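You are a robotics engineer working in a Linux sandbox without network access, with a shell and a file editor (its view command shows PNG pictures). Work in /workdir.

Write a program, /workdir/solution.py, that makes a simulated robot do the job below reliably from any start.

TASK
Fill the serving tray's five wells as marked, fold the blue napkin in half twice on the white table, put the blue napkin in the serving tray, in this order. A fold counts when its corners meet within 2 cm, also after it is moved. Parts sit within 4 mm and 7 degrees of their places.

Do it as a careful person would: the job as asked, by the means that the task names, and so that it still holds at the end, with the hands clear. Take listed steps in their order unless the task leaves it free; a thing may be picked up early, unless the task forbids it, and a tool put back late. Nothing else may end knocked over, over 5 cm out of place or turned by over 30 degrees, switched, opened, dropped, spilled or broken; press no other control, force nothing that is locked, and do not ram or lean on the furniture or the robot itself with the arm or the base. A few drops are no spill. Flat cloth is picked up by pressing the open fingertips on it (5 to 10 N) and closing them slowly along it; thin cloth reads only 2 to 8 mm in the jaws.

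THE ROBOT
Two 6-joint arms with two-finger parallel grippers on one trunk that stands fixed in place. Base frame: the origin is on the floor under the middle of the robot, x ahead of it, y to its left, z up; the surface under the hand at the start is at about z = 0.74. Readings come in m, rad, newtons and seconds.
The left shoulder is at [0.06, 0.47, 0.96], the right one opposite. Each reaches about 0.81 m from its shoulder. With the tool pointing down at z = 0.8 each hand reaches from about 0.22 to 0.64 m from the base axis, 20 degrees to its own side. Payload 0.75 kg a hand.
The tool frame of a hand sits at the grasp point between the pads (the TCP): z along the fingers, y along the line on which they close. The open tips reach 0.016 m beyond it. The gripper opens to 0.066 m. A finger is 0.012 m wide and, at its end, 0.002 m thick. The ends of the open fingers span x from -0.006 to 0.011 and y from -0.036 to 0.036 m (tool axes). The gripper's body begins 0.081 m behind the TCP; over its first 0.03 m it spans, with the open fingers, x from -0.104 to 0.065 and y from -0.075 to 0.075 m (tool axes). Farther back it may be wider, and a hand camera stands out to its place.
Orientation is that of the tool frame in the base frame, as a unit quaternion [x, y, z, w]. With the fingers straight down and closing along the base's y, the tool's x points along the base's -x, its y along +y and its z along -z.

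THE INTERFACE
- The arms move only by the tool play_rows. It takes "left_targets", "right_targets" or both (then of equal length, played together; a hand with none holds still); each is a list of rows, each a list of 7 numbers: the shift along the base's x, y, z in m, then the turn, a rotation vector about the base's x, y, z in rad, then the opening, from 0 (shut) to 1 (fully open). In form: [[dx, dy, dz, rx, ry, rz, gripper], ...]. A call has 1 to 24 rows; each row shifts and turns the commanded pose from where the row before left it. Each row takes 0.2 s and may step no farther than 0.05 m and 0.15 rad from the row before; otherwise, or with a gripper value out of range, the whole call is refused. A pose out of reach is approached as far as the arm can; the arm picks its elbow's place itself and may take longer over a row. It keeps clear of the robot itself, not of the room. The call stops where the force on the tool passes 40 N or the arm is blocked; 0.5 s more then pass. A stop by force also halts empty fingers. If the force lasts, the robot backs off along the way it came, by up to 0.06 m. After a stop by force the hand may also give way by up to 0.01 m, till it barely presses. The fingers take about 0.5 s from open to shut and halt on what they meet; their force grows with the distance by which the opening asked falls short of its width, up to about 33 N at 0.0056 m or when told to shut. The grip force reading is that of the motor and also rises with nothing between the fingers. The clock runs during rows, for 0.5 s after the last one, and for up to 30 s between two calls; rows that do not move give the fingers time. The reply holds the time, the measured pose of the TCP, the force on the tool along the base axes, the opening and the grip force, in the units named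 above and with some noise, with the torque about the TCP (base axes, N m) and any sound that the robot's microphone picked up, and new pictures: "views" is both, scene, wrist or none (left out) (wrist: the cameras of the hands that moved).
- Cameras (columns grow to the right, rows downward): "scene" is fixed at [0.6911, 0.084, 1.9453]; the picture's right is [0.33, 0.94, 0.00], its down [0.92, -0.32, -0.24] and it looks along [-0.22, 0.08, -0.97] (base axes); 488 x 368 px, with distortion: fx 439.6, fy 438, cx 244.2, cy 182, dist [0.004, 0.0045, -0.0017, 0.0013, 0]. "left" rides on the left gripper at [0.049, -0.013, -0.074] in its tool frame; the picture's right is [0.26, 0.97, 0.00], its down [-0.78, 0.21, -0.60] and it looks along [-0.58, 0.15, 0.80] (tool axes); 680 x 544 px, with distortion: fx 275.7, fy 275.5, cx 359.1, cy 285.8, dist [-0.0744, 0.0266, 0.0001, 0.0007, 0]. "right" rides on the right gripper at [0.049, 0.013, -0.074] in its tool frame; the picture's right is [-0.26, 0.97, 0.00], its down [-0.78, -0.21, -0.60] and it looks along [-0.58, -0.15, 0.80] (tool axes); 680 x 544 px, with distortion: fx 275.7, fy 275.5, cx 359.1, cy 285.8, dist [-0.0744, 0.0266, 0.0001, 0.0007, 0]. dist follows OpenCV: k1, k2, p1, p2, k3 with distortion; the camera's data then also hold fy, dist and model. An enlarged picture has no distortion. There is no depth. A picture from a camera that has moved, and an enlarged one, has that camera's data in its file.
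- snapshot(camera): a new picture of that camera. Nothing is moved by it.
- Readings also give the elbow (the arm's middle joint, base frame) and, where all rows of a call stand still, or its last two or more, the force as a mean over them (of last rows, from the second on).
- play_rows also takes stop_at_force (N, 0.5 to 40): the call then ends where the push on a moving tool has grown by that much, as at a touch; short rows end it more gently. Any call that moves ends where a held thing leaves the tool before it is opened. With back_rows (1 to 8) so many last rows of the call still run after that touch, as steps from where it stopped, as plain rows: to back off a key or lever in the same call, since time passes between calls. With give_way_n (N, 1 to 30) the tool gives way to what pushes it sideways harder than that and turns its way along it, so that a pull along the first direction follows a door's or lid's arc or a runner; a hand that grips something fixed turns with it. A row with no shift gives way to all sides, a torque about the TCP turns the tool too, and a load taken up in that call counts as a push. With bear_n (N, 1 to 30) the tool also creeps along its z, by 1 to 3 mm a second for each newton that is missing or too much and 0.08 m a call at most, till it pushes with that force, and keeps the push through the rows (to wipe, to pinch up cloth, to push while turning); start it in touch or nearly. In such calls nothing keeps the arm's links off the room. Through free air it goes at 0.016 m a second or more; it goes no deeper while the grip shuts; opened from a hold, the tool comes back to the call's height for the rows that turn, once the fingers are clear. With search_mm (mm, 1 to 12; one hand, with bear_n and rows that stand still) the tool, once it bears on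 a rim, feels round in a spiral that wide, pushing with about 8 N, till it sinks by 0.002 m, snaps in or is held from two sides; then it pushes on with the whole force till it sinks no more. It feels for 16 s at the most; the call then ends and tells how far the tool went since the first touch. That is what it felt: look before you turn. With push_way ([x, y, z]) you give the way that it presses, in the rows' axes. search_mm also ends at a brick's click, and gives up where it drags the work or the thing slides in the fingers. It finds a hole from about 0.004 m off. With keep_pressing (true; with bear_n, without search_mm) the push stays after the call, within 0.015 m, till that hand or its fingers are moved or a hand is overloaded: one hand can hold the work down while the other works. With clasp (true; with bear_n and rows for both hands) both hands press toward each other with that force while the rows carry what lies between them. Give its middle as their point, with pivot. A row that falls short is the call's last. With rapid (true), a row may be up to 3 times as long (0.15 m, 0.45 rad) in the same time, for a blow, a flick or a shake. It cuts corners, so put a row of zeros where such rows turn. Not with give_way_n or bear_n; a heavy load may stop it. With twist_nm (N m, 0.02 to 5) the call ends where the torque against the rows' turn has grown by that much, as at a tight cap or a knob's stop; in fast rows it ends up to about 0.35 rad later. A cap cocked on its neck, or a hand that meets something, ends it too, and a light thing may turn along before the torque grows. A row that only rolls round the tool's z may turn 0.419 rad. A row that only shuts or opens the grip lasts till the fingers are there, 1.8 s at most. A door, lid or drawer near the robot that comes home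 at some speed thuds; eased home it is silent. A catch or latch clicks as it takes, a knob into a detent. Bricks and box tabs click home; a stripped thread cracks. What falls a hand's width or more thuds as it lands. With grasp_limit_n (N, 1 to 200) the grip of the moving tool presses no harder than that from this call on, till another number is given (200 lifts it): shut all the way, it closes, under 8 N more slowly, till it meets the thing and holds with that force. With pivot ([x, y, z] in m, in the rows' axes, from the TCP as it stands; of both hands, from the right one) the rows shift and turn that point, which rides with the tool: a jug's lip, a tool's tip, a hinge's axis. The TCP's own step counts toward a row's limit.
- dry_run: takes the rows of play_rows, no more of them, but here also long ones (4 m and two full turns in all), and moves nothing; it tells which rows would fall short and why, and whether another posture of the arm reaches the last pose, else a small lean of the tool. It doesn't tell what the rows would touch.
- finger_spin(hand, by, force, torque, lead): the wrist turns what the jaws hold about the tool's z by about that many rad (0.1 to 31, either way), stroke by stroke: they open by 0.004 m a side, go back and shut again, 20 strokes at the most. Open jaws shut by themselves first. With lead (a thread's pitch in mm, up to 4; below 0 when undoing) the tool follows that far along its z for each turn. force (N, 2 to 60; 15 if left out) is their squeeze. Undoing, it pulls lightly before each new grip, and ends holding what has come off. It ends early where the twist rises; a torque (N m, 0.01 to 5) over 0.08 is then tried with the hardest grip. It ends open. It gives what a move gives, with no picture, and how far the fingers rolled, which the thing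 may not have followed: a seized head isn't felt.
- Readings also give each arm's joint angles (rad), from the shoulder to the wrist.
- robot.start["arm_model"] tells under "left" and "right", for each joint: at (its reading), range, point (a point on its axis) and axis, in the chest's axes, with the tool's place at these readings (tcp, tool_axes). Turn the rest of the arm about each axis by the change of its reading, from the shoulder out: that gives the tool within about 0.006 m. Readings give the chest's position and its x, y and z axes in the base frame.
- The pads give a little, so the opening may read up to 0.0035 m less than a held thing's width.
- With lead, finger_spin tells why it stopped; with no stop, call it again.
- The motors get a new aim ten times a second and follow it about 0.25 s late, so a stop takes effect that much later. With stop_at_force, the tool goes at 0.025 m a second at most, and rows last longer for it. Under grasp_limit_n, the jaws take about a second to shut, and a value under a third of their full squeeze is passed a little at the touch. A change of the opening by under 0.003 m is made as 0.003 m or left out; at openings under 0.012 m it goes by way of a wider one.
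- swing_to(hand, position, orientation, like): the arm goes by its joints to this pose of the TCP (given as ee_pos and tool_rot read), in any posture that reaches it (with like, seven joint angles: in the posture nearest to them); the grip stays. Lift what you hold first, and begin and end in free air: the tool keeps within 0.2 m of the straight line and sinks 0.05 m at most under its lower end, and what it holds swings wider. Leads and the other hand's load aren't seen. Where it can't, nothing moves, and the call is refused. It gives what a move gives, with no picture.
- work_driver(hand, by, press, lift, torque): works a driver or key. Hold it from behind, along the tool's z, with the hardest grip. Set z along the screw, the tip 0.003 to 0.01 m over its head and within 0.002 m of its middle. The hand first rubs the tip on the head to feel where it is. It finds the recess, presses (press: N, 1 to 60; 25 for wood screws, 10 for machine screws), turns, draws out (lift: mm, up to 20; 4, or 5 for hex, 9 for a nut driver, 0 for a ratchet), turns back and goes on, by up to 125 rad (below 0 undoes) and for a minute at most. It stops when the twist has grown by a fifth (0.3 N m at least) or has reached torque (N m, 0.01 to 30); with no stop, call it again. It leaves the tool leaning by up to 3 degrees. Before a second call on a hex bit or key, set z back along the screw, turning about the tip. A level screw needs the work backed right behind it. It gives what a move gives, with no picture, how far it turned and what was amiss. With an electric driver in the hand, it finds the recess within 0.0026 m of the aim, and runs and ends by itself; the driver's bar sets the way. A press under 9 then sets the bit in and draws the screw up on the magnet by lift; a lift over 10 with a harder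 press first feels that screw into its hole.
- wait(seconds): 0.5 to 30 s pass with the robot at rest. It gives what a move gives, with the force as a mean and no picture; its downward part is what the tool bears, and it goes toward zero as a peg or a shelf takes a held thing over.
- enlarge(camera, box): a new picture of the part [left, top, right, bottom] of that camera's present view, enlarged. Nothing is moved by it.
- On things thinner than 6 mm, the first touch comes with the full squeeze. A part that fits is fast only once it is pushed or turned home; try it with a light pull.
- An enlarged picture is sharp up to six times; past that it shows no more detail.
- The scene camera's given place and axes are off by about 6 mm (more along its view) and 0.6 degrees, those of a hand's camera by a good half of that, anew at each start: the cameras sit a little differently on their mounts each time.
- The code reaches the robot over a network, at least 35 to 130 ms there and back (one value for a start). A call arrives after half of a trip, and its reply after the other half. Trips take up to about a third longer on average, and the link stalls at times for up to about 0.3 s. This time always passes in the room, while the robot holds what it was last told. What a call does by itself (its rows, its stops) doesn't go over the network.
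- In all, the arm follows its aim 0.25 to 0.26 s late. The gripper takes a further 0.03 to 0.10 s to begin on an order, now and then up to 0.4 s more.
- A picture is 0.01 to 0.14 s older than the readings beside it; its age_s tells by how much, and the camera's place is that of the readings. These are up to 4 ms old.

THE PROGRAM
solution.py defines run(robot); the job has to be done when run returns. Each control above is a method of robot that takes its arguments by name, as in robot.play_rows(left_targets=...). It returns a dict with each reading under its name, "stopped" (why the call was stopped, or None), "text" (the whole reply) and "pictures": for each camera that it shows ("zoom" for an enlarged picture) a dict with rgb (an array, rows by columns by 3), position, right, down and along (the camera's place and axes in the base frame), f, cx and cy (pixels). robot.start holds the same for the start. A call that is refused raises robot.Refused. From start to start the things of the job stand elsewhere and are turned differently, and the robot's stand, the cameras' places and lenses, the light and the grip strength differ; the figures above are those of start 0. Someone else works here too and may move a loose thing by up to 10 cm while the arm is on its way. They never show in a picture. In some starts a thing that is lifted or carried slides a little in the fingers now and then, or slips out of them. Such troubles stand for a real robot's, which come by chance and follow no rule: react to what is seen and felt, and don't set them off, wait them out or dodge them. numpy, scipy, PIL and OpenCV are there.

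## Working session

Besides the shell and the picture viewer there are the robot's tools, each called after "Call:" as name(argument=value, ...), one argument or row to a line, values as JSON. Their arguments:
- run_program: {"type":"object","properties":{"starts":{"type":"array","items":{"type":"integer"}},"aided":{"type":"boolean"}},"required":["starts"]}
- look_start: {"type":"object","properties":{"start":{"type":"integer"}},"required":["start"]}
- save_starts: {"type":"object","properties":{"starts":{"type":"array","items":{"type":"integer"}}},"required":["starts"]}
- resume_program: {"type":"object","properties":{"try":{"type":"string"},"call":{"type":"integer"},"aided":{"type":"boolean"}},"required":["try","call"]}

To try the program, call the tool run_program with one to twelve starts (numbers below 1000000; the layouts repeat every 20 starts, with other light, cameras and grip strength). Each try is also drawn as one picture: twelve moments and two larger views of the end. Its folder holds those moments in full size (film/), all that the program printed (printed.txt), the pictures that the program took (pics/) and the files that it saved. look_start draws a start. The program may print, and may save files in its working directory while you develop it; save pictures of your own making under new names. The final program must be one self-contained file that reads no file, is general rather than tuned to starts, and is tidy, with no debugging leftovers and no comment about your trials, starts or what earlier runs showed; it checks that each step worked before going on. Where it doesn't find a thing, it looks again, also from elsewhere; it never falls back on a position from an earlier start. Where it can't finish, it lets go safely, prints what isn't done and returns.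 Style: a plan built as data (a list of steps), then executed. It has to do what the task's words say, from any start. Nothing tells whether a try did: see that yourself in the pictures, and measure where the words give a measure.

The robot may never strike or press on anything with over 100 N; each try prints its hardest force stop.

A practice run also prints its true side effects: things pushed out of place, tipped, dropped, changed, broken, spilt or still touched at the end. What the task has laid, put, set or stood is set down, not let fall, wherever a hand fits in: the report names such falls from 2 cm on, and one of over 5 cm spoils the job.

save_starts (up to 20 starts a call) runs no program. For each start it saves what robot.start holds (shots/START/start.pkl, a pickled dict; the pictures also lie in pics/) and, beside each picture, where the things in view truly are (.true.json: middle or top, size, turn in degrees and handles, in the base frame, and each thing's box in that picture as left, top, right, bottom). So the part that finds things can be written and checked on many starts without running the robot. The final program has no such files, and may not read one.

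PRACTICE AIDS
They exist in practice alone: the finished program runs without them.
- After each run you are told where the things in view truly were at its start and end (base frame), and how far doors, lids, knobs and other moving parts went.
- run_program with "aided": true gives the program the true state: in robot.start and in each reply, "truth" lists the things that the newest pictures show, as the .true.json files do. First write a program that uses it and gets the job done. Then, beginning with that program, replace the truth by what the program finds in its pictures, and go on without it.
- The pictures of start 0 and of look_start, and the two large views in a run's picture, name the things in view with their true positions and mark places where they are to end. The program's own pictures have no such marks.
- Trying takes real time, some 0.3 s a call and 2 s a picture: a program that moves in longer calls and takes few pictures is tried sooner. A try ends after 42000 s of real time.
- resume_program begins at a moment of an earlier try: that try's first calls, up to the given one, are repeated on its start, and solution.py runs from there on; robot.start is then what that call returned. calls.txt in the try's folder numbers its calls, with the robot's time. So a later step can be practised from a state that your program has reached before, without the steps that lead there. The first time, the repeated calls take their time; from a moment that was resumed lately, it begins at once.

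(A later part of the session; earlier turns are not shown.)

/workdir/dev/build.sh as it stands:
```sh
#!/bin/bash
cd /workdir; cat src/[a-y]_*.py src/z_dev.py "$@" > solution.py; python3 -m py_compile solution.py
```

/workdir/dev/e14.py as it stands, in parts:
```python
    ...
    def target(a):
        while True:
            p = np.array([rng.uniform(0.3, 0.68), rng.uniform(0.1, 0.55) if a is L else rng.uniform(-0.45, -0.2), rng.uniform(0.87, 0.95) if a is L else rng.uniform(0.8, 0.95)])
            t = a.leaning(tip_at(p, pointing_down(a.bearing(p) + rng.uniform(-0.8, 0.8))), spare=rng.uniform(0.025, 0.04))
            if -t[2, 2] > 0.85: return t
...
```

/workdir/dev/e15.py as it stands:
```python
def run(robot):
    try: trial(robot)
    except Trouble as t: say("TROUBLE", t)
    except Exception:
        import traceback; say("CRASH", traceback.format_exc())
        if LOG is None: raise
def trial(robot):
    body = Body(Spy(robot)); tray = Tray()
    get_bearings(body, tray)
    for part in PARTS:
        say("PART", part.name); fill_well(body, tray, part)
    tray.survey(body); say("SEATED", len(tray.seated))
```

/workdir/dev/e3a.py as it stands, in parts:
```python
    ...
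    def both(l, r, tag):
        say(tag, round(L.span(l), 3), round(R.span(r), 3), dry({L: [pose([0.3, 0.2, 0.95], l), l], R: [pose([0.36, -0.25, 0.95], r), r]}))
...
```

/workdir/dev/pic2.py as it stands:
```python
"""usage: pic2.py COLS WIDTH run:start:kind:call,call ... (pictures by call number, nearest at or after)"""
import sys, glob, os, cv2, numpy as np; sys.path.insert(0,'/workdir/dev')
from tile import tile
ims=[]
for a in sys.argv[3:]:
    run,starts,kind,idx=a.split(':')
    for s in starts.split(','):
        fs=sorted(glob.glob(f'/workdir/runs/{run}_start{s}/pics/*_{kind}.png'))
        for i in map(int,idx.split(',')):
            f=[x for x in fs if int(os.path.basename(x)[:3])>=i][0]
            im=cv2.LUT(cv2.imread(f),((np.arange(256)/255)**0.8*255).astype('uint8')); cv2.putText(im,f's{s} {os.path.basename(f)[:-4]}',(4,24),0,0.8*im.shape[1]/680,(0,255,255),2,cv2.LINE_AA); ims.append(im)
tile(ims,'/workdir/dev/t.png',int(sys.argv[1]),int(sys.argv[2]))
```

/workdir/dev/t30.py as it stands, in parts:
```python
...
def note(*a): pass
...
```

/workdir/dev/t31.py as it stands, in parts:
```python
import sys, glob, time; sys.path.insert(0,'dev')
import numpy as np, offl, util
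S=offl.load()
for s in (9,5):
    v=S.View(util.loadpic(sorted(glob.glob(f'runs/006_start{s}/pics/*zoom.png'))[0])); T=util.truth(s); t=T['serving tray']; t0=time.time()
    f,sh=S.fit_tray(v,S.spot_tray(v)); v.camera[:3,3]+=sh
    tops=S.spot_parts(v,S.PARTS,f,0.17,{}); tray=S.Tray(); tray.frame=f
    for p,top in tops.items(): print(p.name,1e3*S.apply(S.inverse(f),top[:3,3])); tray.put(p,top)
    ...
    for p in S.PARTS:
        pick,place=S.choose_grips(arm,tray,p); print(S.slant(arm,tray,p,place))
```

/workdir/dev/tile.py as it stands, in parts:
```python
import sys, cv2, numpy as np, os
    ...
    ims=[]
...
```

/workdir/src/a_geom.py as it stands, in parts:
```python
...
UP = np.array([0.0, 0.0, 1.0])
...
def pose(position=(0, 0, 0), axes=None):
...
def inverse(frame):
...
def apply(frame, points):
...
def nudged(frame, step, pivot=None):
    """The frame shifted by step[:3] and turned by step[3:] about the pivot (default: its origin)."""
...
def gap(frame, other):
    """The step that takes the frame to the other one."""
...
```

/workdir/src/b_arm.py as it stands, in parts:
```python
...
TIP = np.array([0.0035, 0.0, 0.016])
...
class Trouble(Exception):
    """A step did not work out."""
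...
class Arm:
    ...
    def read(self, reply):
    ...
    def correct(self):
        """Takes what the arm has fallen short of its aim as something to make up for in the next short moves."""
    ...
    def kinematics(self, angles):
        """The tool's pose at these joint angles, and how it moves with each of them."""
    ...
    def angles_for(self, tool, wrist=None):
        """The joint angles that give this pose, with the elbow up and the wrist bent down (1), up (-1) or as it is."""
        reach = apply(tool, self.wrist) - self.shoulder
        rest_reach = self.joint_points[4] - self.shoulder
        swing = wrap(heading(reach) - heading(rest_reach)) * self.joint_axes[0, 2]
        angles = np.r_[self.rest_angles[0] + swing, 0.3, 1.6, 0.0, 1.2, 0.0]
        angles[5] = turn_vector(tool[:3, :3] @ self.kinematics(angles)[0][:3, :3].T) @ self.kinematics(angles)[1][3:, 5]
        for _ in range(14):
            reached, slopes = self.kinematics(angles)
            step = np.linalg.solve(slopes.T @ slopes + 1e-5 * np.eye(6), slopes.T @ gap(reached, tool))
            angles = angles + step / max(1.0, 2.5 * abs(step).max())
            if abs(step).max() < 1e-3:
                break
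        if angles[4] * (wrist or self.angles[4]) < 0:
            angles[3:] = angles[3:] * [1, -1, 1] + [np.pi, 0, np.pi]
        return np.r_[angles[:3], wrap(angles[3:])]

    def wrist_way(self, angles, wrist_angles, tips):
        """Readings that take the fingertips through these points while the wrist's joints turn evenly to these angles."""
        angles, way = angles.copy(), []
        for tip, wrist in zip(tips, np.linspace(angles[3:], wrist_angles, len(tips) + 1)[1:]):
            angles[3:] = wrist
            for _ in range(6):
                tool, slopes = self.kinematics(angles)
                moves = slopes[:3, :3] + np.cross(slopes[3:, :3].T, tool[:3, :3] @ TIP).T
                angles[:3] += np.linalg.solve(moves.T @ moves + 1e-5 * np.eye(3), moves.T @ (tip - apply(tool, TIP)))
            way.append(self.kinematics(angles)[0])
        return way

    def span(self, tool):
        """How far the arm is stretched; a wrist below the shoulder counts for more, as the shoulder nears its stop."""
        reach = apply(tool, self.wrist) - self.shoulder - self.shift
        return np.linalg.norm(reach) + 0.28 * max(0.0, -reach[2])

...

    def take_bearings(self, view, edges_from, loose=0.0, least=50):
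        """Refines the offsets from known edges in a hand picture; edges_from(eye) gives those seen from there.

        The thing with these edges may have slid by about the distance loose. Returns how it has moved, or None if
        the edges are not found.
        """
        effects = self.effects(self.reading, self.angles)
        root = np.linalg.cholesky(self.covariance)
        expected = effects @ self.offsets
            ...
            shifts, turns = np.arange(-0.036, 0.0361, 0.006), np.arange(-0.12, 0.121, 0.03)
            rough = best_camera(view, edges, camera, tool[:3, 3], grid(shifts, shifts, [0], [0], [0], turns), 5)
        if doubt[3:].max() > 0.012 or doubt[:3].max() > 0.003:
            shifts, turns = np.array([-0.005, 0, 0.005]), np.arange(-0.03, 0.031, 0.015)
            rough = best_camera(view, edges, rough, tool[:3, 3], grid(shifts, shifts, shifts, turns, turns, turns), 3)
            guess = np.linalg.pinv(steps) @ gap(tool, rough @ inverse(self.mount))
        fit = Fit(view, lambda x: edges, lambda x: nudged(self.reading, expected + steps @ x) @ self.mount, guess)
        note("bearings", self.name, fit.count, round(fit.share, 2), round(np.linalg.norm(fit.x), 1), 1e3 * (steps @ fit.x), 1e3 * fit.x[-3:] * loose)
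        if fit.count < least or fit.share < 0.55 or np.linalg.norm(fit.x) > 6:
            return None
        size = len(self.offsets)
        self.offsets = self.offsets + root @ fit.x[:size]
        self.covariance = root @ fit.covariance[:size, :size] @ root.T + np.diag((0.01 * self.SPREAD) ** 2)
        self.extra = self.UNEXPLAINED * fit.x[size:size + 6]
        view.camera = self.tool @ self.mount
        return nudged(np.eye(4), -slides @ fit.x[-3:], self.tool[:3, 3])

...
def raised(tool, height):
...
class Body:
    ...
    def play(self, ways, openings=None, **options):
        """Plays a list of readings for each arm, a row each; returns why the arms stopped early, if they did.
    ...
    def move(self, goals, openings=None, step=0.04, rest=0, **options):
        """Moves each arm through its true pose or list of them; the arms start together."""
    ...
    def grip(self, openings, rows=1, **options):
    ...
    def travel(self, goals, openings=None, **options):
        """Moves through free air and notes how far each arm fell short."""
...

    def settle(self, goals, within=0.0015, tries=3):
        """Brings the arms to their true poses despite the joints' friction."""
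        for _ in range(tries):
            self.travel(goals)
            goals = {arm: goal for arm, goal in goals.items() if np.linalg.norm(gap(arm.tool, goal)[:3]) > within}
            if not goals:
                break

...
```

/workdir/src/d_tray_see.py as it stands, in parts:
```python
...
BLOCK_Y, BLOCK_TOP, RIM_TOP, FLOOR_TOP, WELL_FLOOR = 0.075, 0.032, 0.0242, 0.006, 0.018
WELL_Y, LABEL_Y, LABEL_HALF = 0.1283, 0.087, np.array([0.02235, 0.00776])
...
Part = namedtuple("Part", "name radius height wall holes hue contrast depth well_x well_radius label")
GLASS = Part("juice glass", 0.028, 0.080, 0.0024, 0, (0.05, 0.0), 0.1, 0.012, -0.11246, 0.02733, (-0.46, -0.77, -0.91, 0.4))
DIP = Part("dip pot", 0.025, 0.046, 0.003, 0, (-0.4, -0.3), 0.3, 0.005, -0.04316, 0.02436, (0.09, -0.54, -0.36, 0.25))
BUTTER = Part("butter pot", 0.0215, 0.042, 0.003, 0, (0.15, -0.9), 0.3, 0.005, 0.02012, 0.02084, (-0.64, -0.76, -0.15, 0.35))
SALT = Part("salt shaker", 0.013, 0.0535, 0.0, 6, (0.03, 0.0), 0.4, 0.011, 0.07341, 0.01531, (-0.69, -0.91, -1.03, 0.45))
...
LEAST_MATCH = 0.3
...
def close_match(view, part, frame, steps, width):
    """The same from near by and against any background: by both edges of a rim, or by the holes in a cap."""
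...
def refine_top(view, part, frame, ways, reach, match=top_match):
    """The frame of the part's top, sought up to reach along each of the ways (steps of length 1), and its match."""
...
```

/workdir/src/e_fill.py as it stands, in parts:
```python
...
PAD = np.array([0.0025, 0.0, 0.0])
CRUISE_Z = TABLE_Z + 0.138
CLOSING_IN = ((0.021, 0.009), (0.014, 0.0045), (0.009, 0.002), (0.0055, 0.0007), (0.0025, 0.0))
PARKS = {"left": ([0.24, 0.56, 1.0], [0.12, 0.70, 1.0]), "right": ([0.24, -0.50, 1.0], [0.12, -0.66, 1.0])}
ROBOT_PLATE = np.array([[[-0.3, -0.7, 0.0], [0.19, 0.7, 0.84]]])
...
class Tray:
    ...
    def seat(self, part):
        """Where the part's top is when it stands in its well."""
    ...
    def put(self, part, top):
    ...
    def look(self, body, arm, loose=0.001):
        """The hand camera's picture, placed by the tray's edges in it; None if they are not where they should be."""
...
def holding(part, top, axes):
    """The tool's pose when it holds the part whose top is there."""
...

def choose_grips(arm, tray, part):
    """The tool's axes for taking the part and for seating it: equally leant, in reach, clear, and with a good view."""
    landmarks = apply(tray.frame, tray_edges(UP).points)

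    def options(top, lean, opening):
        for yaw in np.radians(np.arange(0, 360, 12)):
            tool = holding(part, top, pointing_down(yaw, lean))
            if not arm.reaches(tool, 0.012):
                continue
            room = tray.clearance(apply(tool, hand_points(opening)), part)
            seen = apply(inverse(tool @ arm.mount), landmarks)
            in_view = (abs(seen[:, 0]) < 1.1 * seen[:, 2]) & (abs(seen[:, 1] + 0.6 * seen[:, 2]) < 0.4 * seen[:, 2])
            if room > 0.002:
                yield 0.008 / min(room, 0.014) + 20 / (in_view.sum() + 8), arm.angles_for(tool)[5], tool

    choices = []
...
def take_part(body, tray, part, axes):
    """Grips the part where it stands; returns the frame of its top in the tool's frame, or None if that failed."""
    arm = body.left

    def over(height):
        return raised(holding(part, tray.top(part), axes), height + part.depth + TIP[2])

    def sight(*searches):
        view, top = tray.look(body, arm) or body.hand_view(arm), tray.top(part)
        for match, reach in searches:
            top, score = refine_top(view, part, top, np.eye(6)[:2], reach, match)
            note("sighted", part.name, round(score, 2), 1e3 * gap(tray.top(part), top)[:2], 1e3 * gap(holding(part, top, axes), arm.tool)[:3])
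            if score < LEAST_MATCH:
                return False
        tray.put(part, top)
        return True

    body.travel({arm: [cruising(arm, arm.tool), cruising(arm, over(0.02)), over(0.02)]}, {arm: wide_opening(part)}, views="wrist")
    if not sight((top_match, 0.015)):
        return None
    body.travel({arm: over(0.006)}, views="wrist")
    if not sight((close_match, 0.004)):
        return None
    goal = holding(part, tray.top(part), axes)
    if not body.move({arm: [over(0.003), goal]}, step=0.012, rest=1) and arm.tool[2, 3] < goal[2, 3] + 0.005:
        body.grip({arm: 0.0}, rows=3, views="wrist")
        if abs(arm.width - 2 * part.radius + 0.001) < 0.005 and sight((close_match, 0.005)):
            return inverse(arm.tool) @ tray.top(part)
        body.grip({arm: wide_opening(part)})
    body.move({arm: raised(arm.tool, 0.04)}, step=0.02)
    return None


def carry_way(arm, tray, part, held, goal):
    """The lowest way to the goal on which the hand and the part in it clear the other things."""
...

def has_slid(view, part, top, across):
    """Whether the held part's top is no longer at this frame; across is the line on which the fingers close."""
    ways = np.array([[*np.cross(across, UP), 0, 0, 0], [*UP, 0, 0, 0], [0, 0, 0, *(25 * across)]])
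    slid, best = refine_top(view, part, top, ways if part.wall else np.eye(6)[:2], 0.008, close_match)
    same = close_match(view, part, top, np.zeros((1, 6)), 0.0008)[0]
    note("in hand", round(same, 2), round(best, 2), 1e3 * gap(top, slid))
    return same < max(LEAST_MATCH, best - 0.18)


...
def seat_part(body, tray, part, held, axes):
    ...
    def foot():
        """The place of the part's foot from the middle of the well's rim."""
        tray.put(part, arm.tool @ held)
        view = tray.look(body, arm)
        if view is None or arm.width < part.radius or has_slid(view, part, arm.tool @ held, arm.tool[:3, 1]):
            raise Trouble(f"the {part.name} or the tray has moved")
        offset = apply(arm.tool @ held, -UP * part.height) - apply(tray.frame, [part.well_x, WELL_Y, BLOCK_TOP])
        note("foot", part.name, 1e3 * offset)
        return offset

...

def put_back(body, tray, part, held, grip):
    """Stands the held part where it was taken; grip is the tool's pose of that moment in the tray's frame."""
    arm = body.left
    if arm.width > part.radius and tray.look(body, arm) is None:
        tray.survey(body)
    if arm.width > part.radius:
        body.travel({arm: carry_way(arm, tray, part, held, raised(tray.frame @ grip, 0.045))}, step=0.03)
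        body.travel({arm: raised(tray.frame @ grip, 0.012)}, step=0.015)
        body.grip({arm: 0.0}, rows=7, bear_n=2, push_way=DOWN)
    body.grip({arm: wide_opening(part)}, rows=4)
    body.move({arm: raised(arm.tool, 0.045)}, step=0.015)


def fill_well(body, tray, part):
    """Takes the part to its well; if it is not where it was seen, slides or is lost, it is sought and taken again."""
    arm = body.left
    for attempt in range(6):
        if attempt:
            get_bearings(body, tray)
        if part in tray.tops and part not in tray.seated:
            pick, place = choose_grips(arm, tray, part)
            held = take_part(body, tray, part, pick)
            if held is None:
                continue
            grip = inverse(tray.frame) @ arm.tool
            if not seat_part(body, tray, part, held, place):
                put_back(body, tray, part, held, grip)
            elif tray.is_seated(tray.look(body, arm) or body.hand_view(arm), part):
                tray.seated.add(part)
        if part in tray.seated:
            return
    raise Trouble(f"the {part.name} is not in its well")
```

```bash
cd /workdir && grep -n -m1 -A22 "PART pepper" runs/028_start33/log.txt | cut -c1-150; grep -B9 -m1 "NOT SEATED" runs/028_start25/log.txt | cut -c1-120;  grep -B9 -m1 "NOT SEATED" runs/028_start39/log.txt | cut -c1-120; python3 dev/pic2.py 3 500 028:33:left:84,86,88
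```

```text
230:PART pepper shaker
231-    grips pepper shaker 3.67 lean 33.0 1.0 [162.4 148. ] room 27 13
232-[65] t=128.2 (622) | l [639.5 461.3 879.4] e[0.4 1.7 1.7] F[12.  1. -2.] w40.3 
233-[66] t=133.3 (641) | l [604.4 395.9 839.4] e[ 3.1 -0.3  5.4] F[1. 0. 3.] w46.3 
234-    bearings left 117 0.96 2.3 [-1.3 -0.6  0.8 -2.2 -5.4  3.9] [-0.6 -0.3  0.5]
235-    sighted pepper shaker 0.65 [ 1.  -0.4] [ 0.6 -0.6 53.4]
236-[67] t=134.5 (646) | l [603.1 394.2 821.1] e[ 0.1 -1.9  1. ] F[ 1. -1.  4.] w46.3 
237-    bearings left 97 0.96 1.3 [-0.7 -0.2  0.7 -2.1 -2.8  1.1] [-0.3 -0.1  0.1]
238-    sighted pepper shaker 0.62 [1.7 3.9] [-1.7 -5.7 34. ]
239-[68] t=136.2 (652) | l [604.1 400.9 788. ] e[-0.9  0.9  0.9] F[-1. -2.  3.] w46.3 
240-[69] t=137.4 (659) | l [604.5 400.6 787.8] e[-0.5  0.6  0.7] F[-5.  0.  2.] w25.2 
241-    bearings left 43 0.83 0.8 [-0.1 -0.1  0.5  0.9 -1.1  1.6] [-0.1 -0.   0.2]
242-    sighted pepper shaker 0.95 [-0.9  1.7] [ 0.6 -1.2  0.7]
243-[70] t=140.4 (679) | l [741.  531.6 838.4] e[ 4.9 -1.4  3.7] F[-15.  -2.   1.] w25.2 
244-    bearings left 55 0.61 2.1 [-2.5 -0.2 -1.   0.5  0.6 -3.8] [-1.  -0.1 -0.6]
245-    in hand 0.95 0.95 [ 0.  -0.1  0.   0.   0.   0. ]
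246-    foot pepper shaker [ 8.7 -7.  23.1]
247-[71] t=141.6 (685) | l [733.5 535.3 826.1] e[-0.2 -0.8 -1.6] F[20.  2. -4.] w25.2 
248-    bearings left 41 0.57 0.7 [-1.   0.4 -0.2  0.   0.2  0.2] [-0.4  0.2  0. ]
249-    in hand 0.95 0.95 [ 0.  -0.1  0.   0.   0.   0. ]
250-    foot pepper shaker [ 3.  -3.3 13. ]
251-[72] t=142.7 (692) | l [730.6 536.  823.2] e[-1.6 -1.5  0.5] F[19.  2. -4.] w25.2 
252-    bearings left 35 0.53 0.4 [ 0.4  0.2  0.1 -0.2 -0.5  0.9] [0.2 0.1 0.1]
    bearings left 212 0.76 0.8 [ 0.  -0.7 -0.6  2.2 -0.9 -1.7] [ 0.1 -0.2 -0.2]
    sighted butter pot 0.83 [ 0.2 -0.4] [-0.3  0.2 28.1]
[8] t=24.2 (85) | l [568.1 323.7 784. ] e[ 0.8 -0.2  1.2] F[ 2. -1.  3.] w65.9 
[9] t=26.3 (95) | l [567.  324.3 782.1] e[-0.3  0.4 -0.7] F[ 1. -1.  5.] w39.5 
    bearings left 172 0.77 0.3 [-0.1 -0.3 -0.1  0.7 -0.4  0.6] [-0.  -0.1  0.1]
    sighted butter pot 0.74 [ 0.1 -0.1] [-0.8  0.6 -0.6]
[10] t=29.9 (112) | l [353.6 432.6 834.6] e[ 1.1 -0.2  5.3] F[ 2. -2.  3.] w39.1 
    bearings left 196 0.92 1.2 [-1.9  0.1  0.1  1.   1.1  2. ] [-0.5  0.2  0.3]
    in hand 0.33 0.82 [-0.1  0.1  4.3 -3.7 -5.  -0.1]
    NOT SEATED the butter pot or the tray has moved
    bearings left 58 0.91 1.1 [ 0.3  0.1 -0.1  1.1 -3.2 -0.8] [ 0.1  0.1 -0.1]
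    sighted dip pot 0.75 [ 0.  -0.6] [-2.7  1.2 -3.7]
[23] t=56.1 (225) | l [434.9 360.7 835.5] e[ 0.3 -0.6  5.9] F[ 2. -1.  3.] w46.4 
    bearings left 106 0.95 0.8 [-0.8 -0.2  0.2  1.2  0.3  1.6] [-0.3 -0.1  0.2]
    in hand 0.6 0.74 [-0.1  0.2  0.3 17.8  5.8 -0. ]
    foot dip pot [ 3.8 -7.9 27.1]
[24] t=57.5 (233) | l [432.2 365.9 823.2] e[-0.3  0.7  0.7] F[ 3. -2.  3.] w45.8 
    bearings left 109 0.94 0.4 [-0.  -0.  -0.   1.4 -0.5  0.1] [-0. -0.  0.]
    in hand 0.4 0.76 [  0.1  -0.2   5.4 -10.7  -3.5   0. ]
    NOT SEATED the dip pot or the tray has moved
```

View /workdir/dev/t.png

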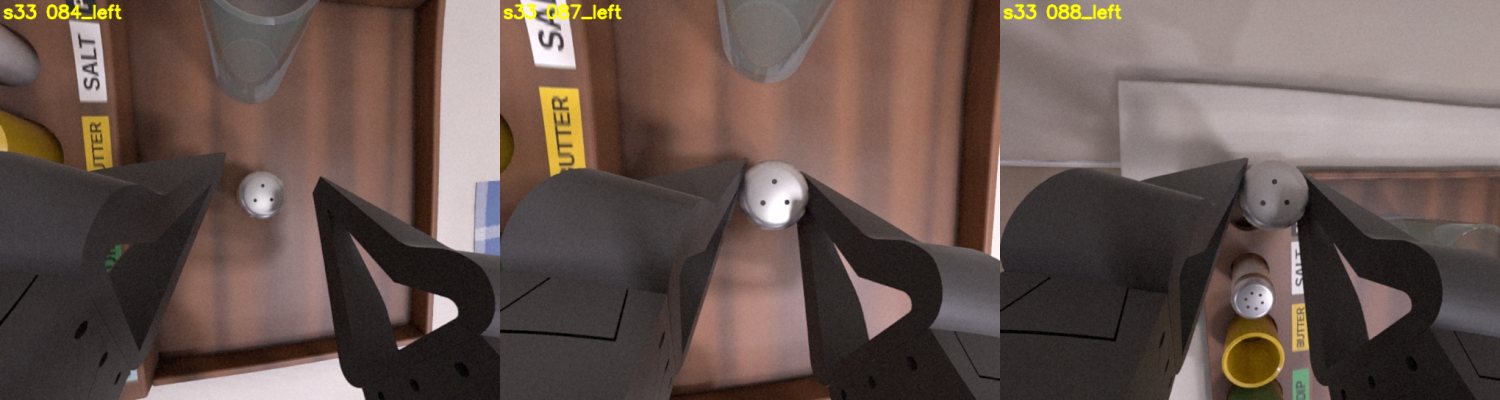

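```bash
cd /workdir && python3 - <<'E'
p='src/b_arm.py'; s=open(p).read()
a=s.index('    def wrist_way'); b=s.index('    def span')
s=s[:a]+'''    def bring(self, angles, joints, point, target):
        """Changes these three of the angles till the point, given in the tool's frame, is at the target."""
        for _ in range(5):
            tool, slopes = self.kinematics(angles)
            moves = slopes[:3, joints] + np.cross(slopes[3:, joints].T, tool[:3, :3] @ point).T
            angles[joints] += np.linalg.solve(moves.T @ moves + 1e-5 * np.eye(3), moves.T @ (target - apply(tool, point)))
        return self.kinematics(angles)[0]

    def wrist_way(self, angles, wrist_angles, tips):
        """Readings that take the fingertips through these points while the wrist's joints turn evenly to these angles."""
        angles, way = angles.copy(), []
        for tip, wrist in zip(tips, np.linspace(angles[3:], wrist_angles, len(tips) + 1)[1:]):
            angles[3:] = wrist
            way.append(self.bring(angles, [0, 1, 2], TIP, tip))
        return way

'''+s[b:]
s=s.replace("if abs(step).max() < 1e-3:\n                break","if abs(step).max() < 2e-4:\n                break")
s=s.replace('''    def settle(self''','''    def ease(self, arm, point, target, step=0.006, **options):
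        """Brings a point of the tool's frame to a target near by, with the shoulder's lift and the wrist alone.

        The tool tilts a little, but no stiff joint has to turn back against its friction.
        """
        angles, start, shift = arm.angles_for(arm.aim), apply(arm.aim, point), target - apply(arm.aim_tool, point)
        shares = np.linspace(0, 1, int(np.linalg.norm(shift) / step) + 2)[1:]
        way = [arm.bring(angles, [1, 3, 4], point, start + share * shift) for share in shares]
        stopped = self.play({arm: way + way[-1:]}, **options)
        arm.correct()
        return stopped

    def settle(self''')
s=s.replace("def take_bearings(self, view, edges_from, loose=0.0, least=50):","def take_bearings(self, view, edges_from, loose=0.0, least=50):")
s=s.replace("if fit.count < least or fit.share < 0.55 or np.linalg.norm(fit.x) > 6:","if fit.count < least or fit.share < (0.4 if np.linalg.norm(fit.x) < 1.5 else 0.55) or np.linalg.norm(fit.x) > 6:")
open(p,'w').write(s)

p='src/d_tray_see.py'; s=open(p).read()
s=s.replace("0.1, 0.012, -0.11246","0.1, 0.009, -0.11246").replace("0.3, 0.005, -0.04316","0.3, 0.003, -0.04316").replace("0.3, 0.005, 0.02012","0.3, 0.003, 0.02012")
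open(p,'w').write(s)

p='src/e_fill.py'; s=open(p).read()
s=s.replace('''CLOSING_IN = ((0.021, 0.009), (0.014, 0.0045), (0.009, 0.002), (0.0055, 0.0007), (0.0025, 0.0))
''','')
s=s.replace('''    body.travel({arm: over(0.006)}, views="wrist")
    if not sight((close_match, 0.004)):
        return None
    goal = holding(part, tray.top(part), axes)
    if not body.move({arm: [over(0.003), goal]}, step=0.012, rest=1) and arm.tool[2, 3] < goal[2, 3] + 0.005:
''','''    if np.linalg.norm(gap(arm.tool, over(0.02))[:2]) > 0.006:
        body.travel({arm: over(0.016)})
    body.ease(arm, PAD, apply(over(0.005), PAD), 0.012, views="wrist")
    if not sight((top_match, 0.005), (close_match, 0.003)):
        return None
    goal = apply(tray.top(part), -UP * part.depth)
    if not body.ease(arm, PAD, goal, 0.012) and apply(arm.tool, PAD)[2] < goal[2] + 0.005:
''')
a=s.index('def has_slid'); b=s.index('def put_back')
s=s[:a]+'''def find_in_hand(view, part, top, across):
    """The frame of the held part's top, expected at top, with across the line on which the fingers close.

    None if the part has tilted or slid too far to be seated.
    """
    ways = np.array([[*np.cross(across, UP), 0, 0, 0], [*UP, 0, 0, 0], [0, 0, 0, *(25 * across)]])
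    slid, best = refine_top(view, part, top, ways if part.wall else np.eye(6)[:2], 0.008, close_match)
    same, step = close_match(view, part, top, np.zeros((1, 6)), 0.0008)[0], gap(top, slid)
    note("in hand", round(same, 2), round(best, 2), 1e3 * step)
    if same > max(LEAST_MATCH, best - 0.15):
        return top
    slight = np.linalg.norm(step[3:]) < 0.06 if part.wall else np.linalg.norm(step[:2]) < 0.001
    return slid if slight and best > LEAST_MATCH else None


def seat_part(body, tray, part, held, axes):
    """Lowers the held part into its well and lets go; False, with the hand raised, if it slides or does not go in."""
    arm, depth = body.left, BLOCK_TOP - WELL_FLOOR

    def over_well():
        top = pose(tray.seat(part)[:3, 3] + UP * (depth + 0.018), axes[:3, :3] @ held[:3, :3])
        return nudged(top, np.r_[0, 0, 0, np.cross(top[:3, 2], UP)]) @ inverse(held)

    def rim():
        return apply(tray.frame, [part.well_x, WELL_Y, BLOCK_TOP])

    def foot():
        """The place of the part's foot from the middle of the well's rim, by a look at both."""
        nonlocal held
        tray.put(part, arm.tool @ held)
        view = tray.look(body, arm)
        top = view and arm.width > part.radius and find_in_hand(view, part, arm.tool @ held, arm.tool[:3, 1])
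        if not isinstance(top, np.ndarray):
            raise Trouble(f"the {part.name} or the tray has moved")
        held = inverse(arm.tool) @ top
        note("foot", part.name, 1e3 * (apply(top, -UP * part.height) - rim()))
        return apply(top, -UP * part.height) - rim()

    def lower(height):
        body.ease(arm, apply(held, -UP * part.height), rim() + UP * height, 0.004, views="wrist")
        return foot()

    try:
        body.travel({arm: carry_way(arm, tray, part, held, over_well())}, step=0.03, views="wrist")
        if np.linalg.norm(foot()[:2]) > 0.006:
            body.travel({arm: over_well()})
        for height in (0.011, 0.006, 0.004, 0.003, 0.002):
            if np.linalg.norm(lower(height)[:2]) < 0.0008 and height < 0.01:
                break
        lower(-0.002)
        if lower(-depth - 0.0015)[2] > 0.004 - depth:
            raise Trouble(f"the {part.name} is caught on the rim")
    except Trouble as trouble:
        note("NOT SEATED", trouble)
        body.move({arm: raised(arm.tool, 0.03)}, step=0.015)
        return False
    body.grip({arm: 2 * part.radius + 0.008}, rows=2)
    body.travel({arm: raised(arm.aim_tool, 0.045)}, step=0.015, views="wrist")
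    tray.put(part, tray.seat(part))
    return True


'''+s[b:]
s=s.replace('''        view = tray.look(body, arm)
        top = view and arm.width > part.radius and find_in_hand(view, part, arm.tool @ held, arm.tool[:3, 1])
        if not isinstance(top, np.ndarray):
''','''        view = tray.look(body, arm) if arm.width > part.radius else None
        top = view and find_in_hand(view, part, arm.tool @ held, arm.tool[:3, 1])
        if top is None:
''')
s=s.replace('''def choose_grips(arm, tray, part):
    """The tool's axes for taking the part and for seating it: equally leant, in reach, clear, and with a good view."""''','''def choose_grips(arm, tray, part, tried):
    """The tool's axes for taking the part and for seating it: equally leant, in reach, clear, and with a good view.

    Those like the tried ones are shunned.
    """''')
s=s.replace('''                yield 0.008 / min(room, 0.014) + 20 / (in_view.sum() + 8), arm.angles_for(tool)[5], tool
''','''                again = sum(np.linalg.norm(gap(tool, other)) < 0.3 for other in tried)
                yield 0.008 / min(room, 0.014) + 20 / (in_view.sum() + 8) + 0.4 * again, arm.angles_for(tool)[5], tool
''')
s=s.replace('''    arm = body.left
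    for attempt in range(6):''','''    arm, tried = body.left, []
    for attempt in range(7):''')
s=s.replace('''            pick, place = choose_grips(arm, tray, part)
''','''            pick, place = choose_grips(arm, tray, part, tried)
            tried += [pick, place]
''')
open(p,'w').write(s)
E
dev/build.sh dev/e15.py; sed -i 's/choose_grips(arm,tray,p); print(S.slant(arm,tray,p,place))/choose_grips(arm,tray,p,[]); q=arm.angles_for(place); q0=q.copy(); f=np.array([0,0,0.05]); t=arm.bring(q,[1,3,4],f,S.apply(place,f)+[0.003,0.003,0.034]); print(np.degrees(q-q0),np.degrees(S.gap(place,t)[3:]),np.degrees(arm.angles_for(t)-q)*100)/' dev/t31.py; sed -i 's/(9,5)/(9,)/' dev/t31.py; python3 dev/t31.py | tail -10
```

```text
    grips butter pot 2.34 lean 0.0 0.0 [-35.4 -31.9] room 21 9
[ 0.  -3.6  0.  -0.9  2.4  0. ] [ 0.5 -1.4 -0.3] [-0. -0.  0. -0. -0.  0.]
    grips dip pot 2.21 lean 0.0 0.0 [17.7  9.2] room 27 13
[ 0.  -3.7  0.  -0.9  2.3  0. ] [ 0.6 -1.5 -0.3] [ 0. -0.  0. -0. -0.  0.]
    grips salt shaker 2.44 lean 8.0 1.0 [-90.2 -92.4] room 23 12
[ 0.  -3.5  0.  -0.8  2.4  0. ] [ 0.4 -1.4  0.1] [ 0. -0.  0. -0. -0.  0.]
    grips pepper shaker 2.07 lean 0.0 0.0 [-103.2 -105.9] room 26 12
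[ 0.  -3.4  0.  -0.9  2.3  0. ] [ 0.3 -1.4 -0.2] [ 0. -0.  0. -0. -0.  0.]
    grips juice glass 1.71 lean 0.0 0.0 [136.9 133.4] room 53 41
[ 0.  -3.8  0.  -0.8  1.8  0. ] [ 0.7 -2.  -0.3] [ 0. -0.  0. -0. -0.  0.]
```

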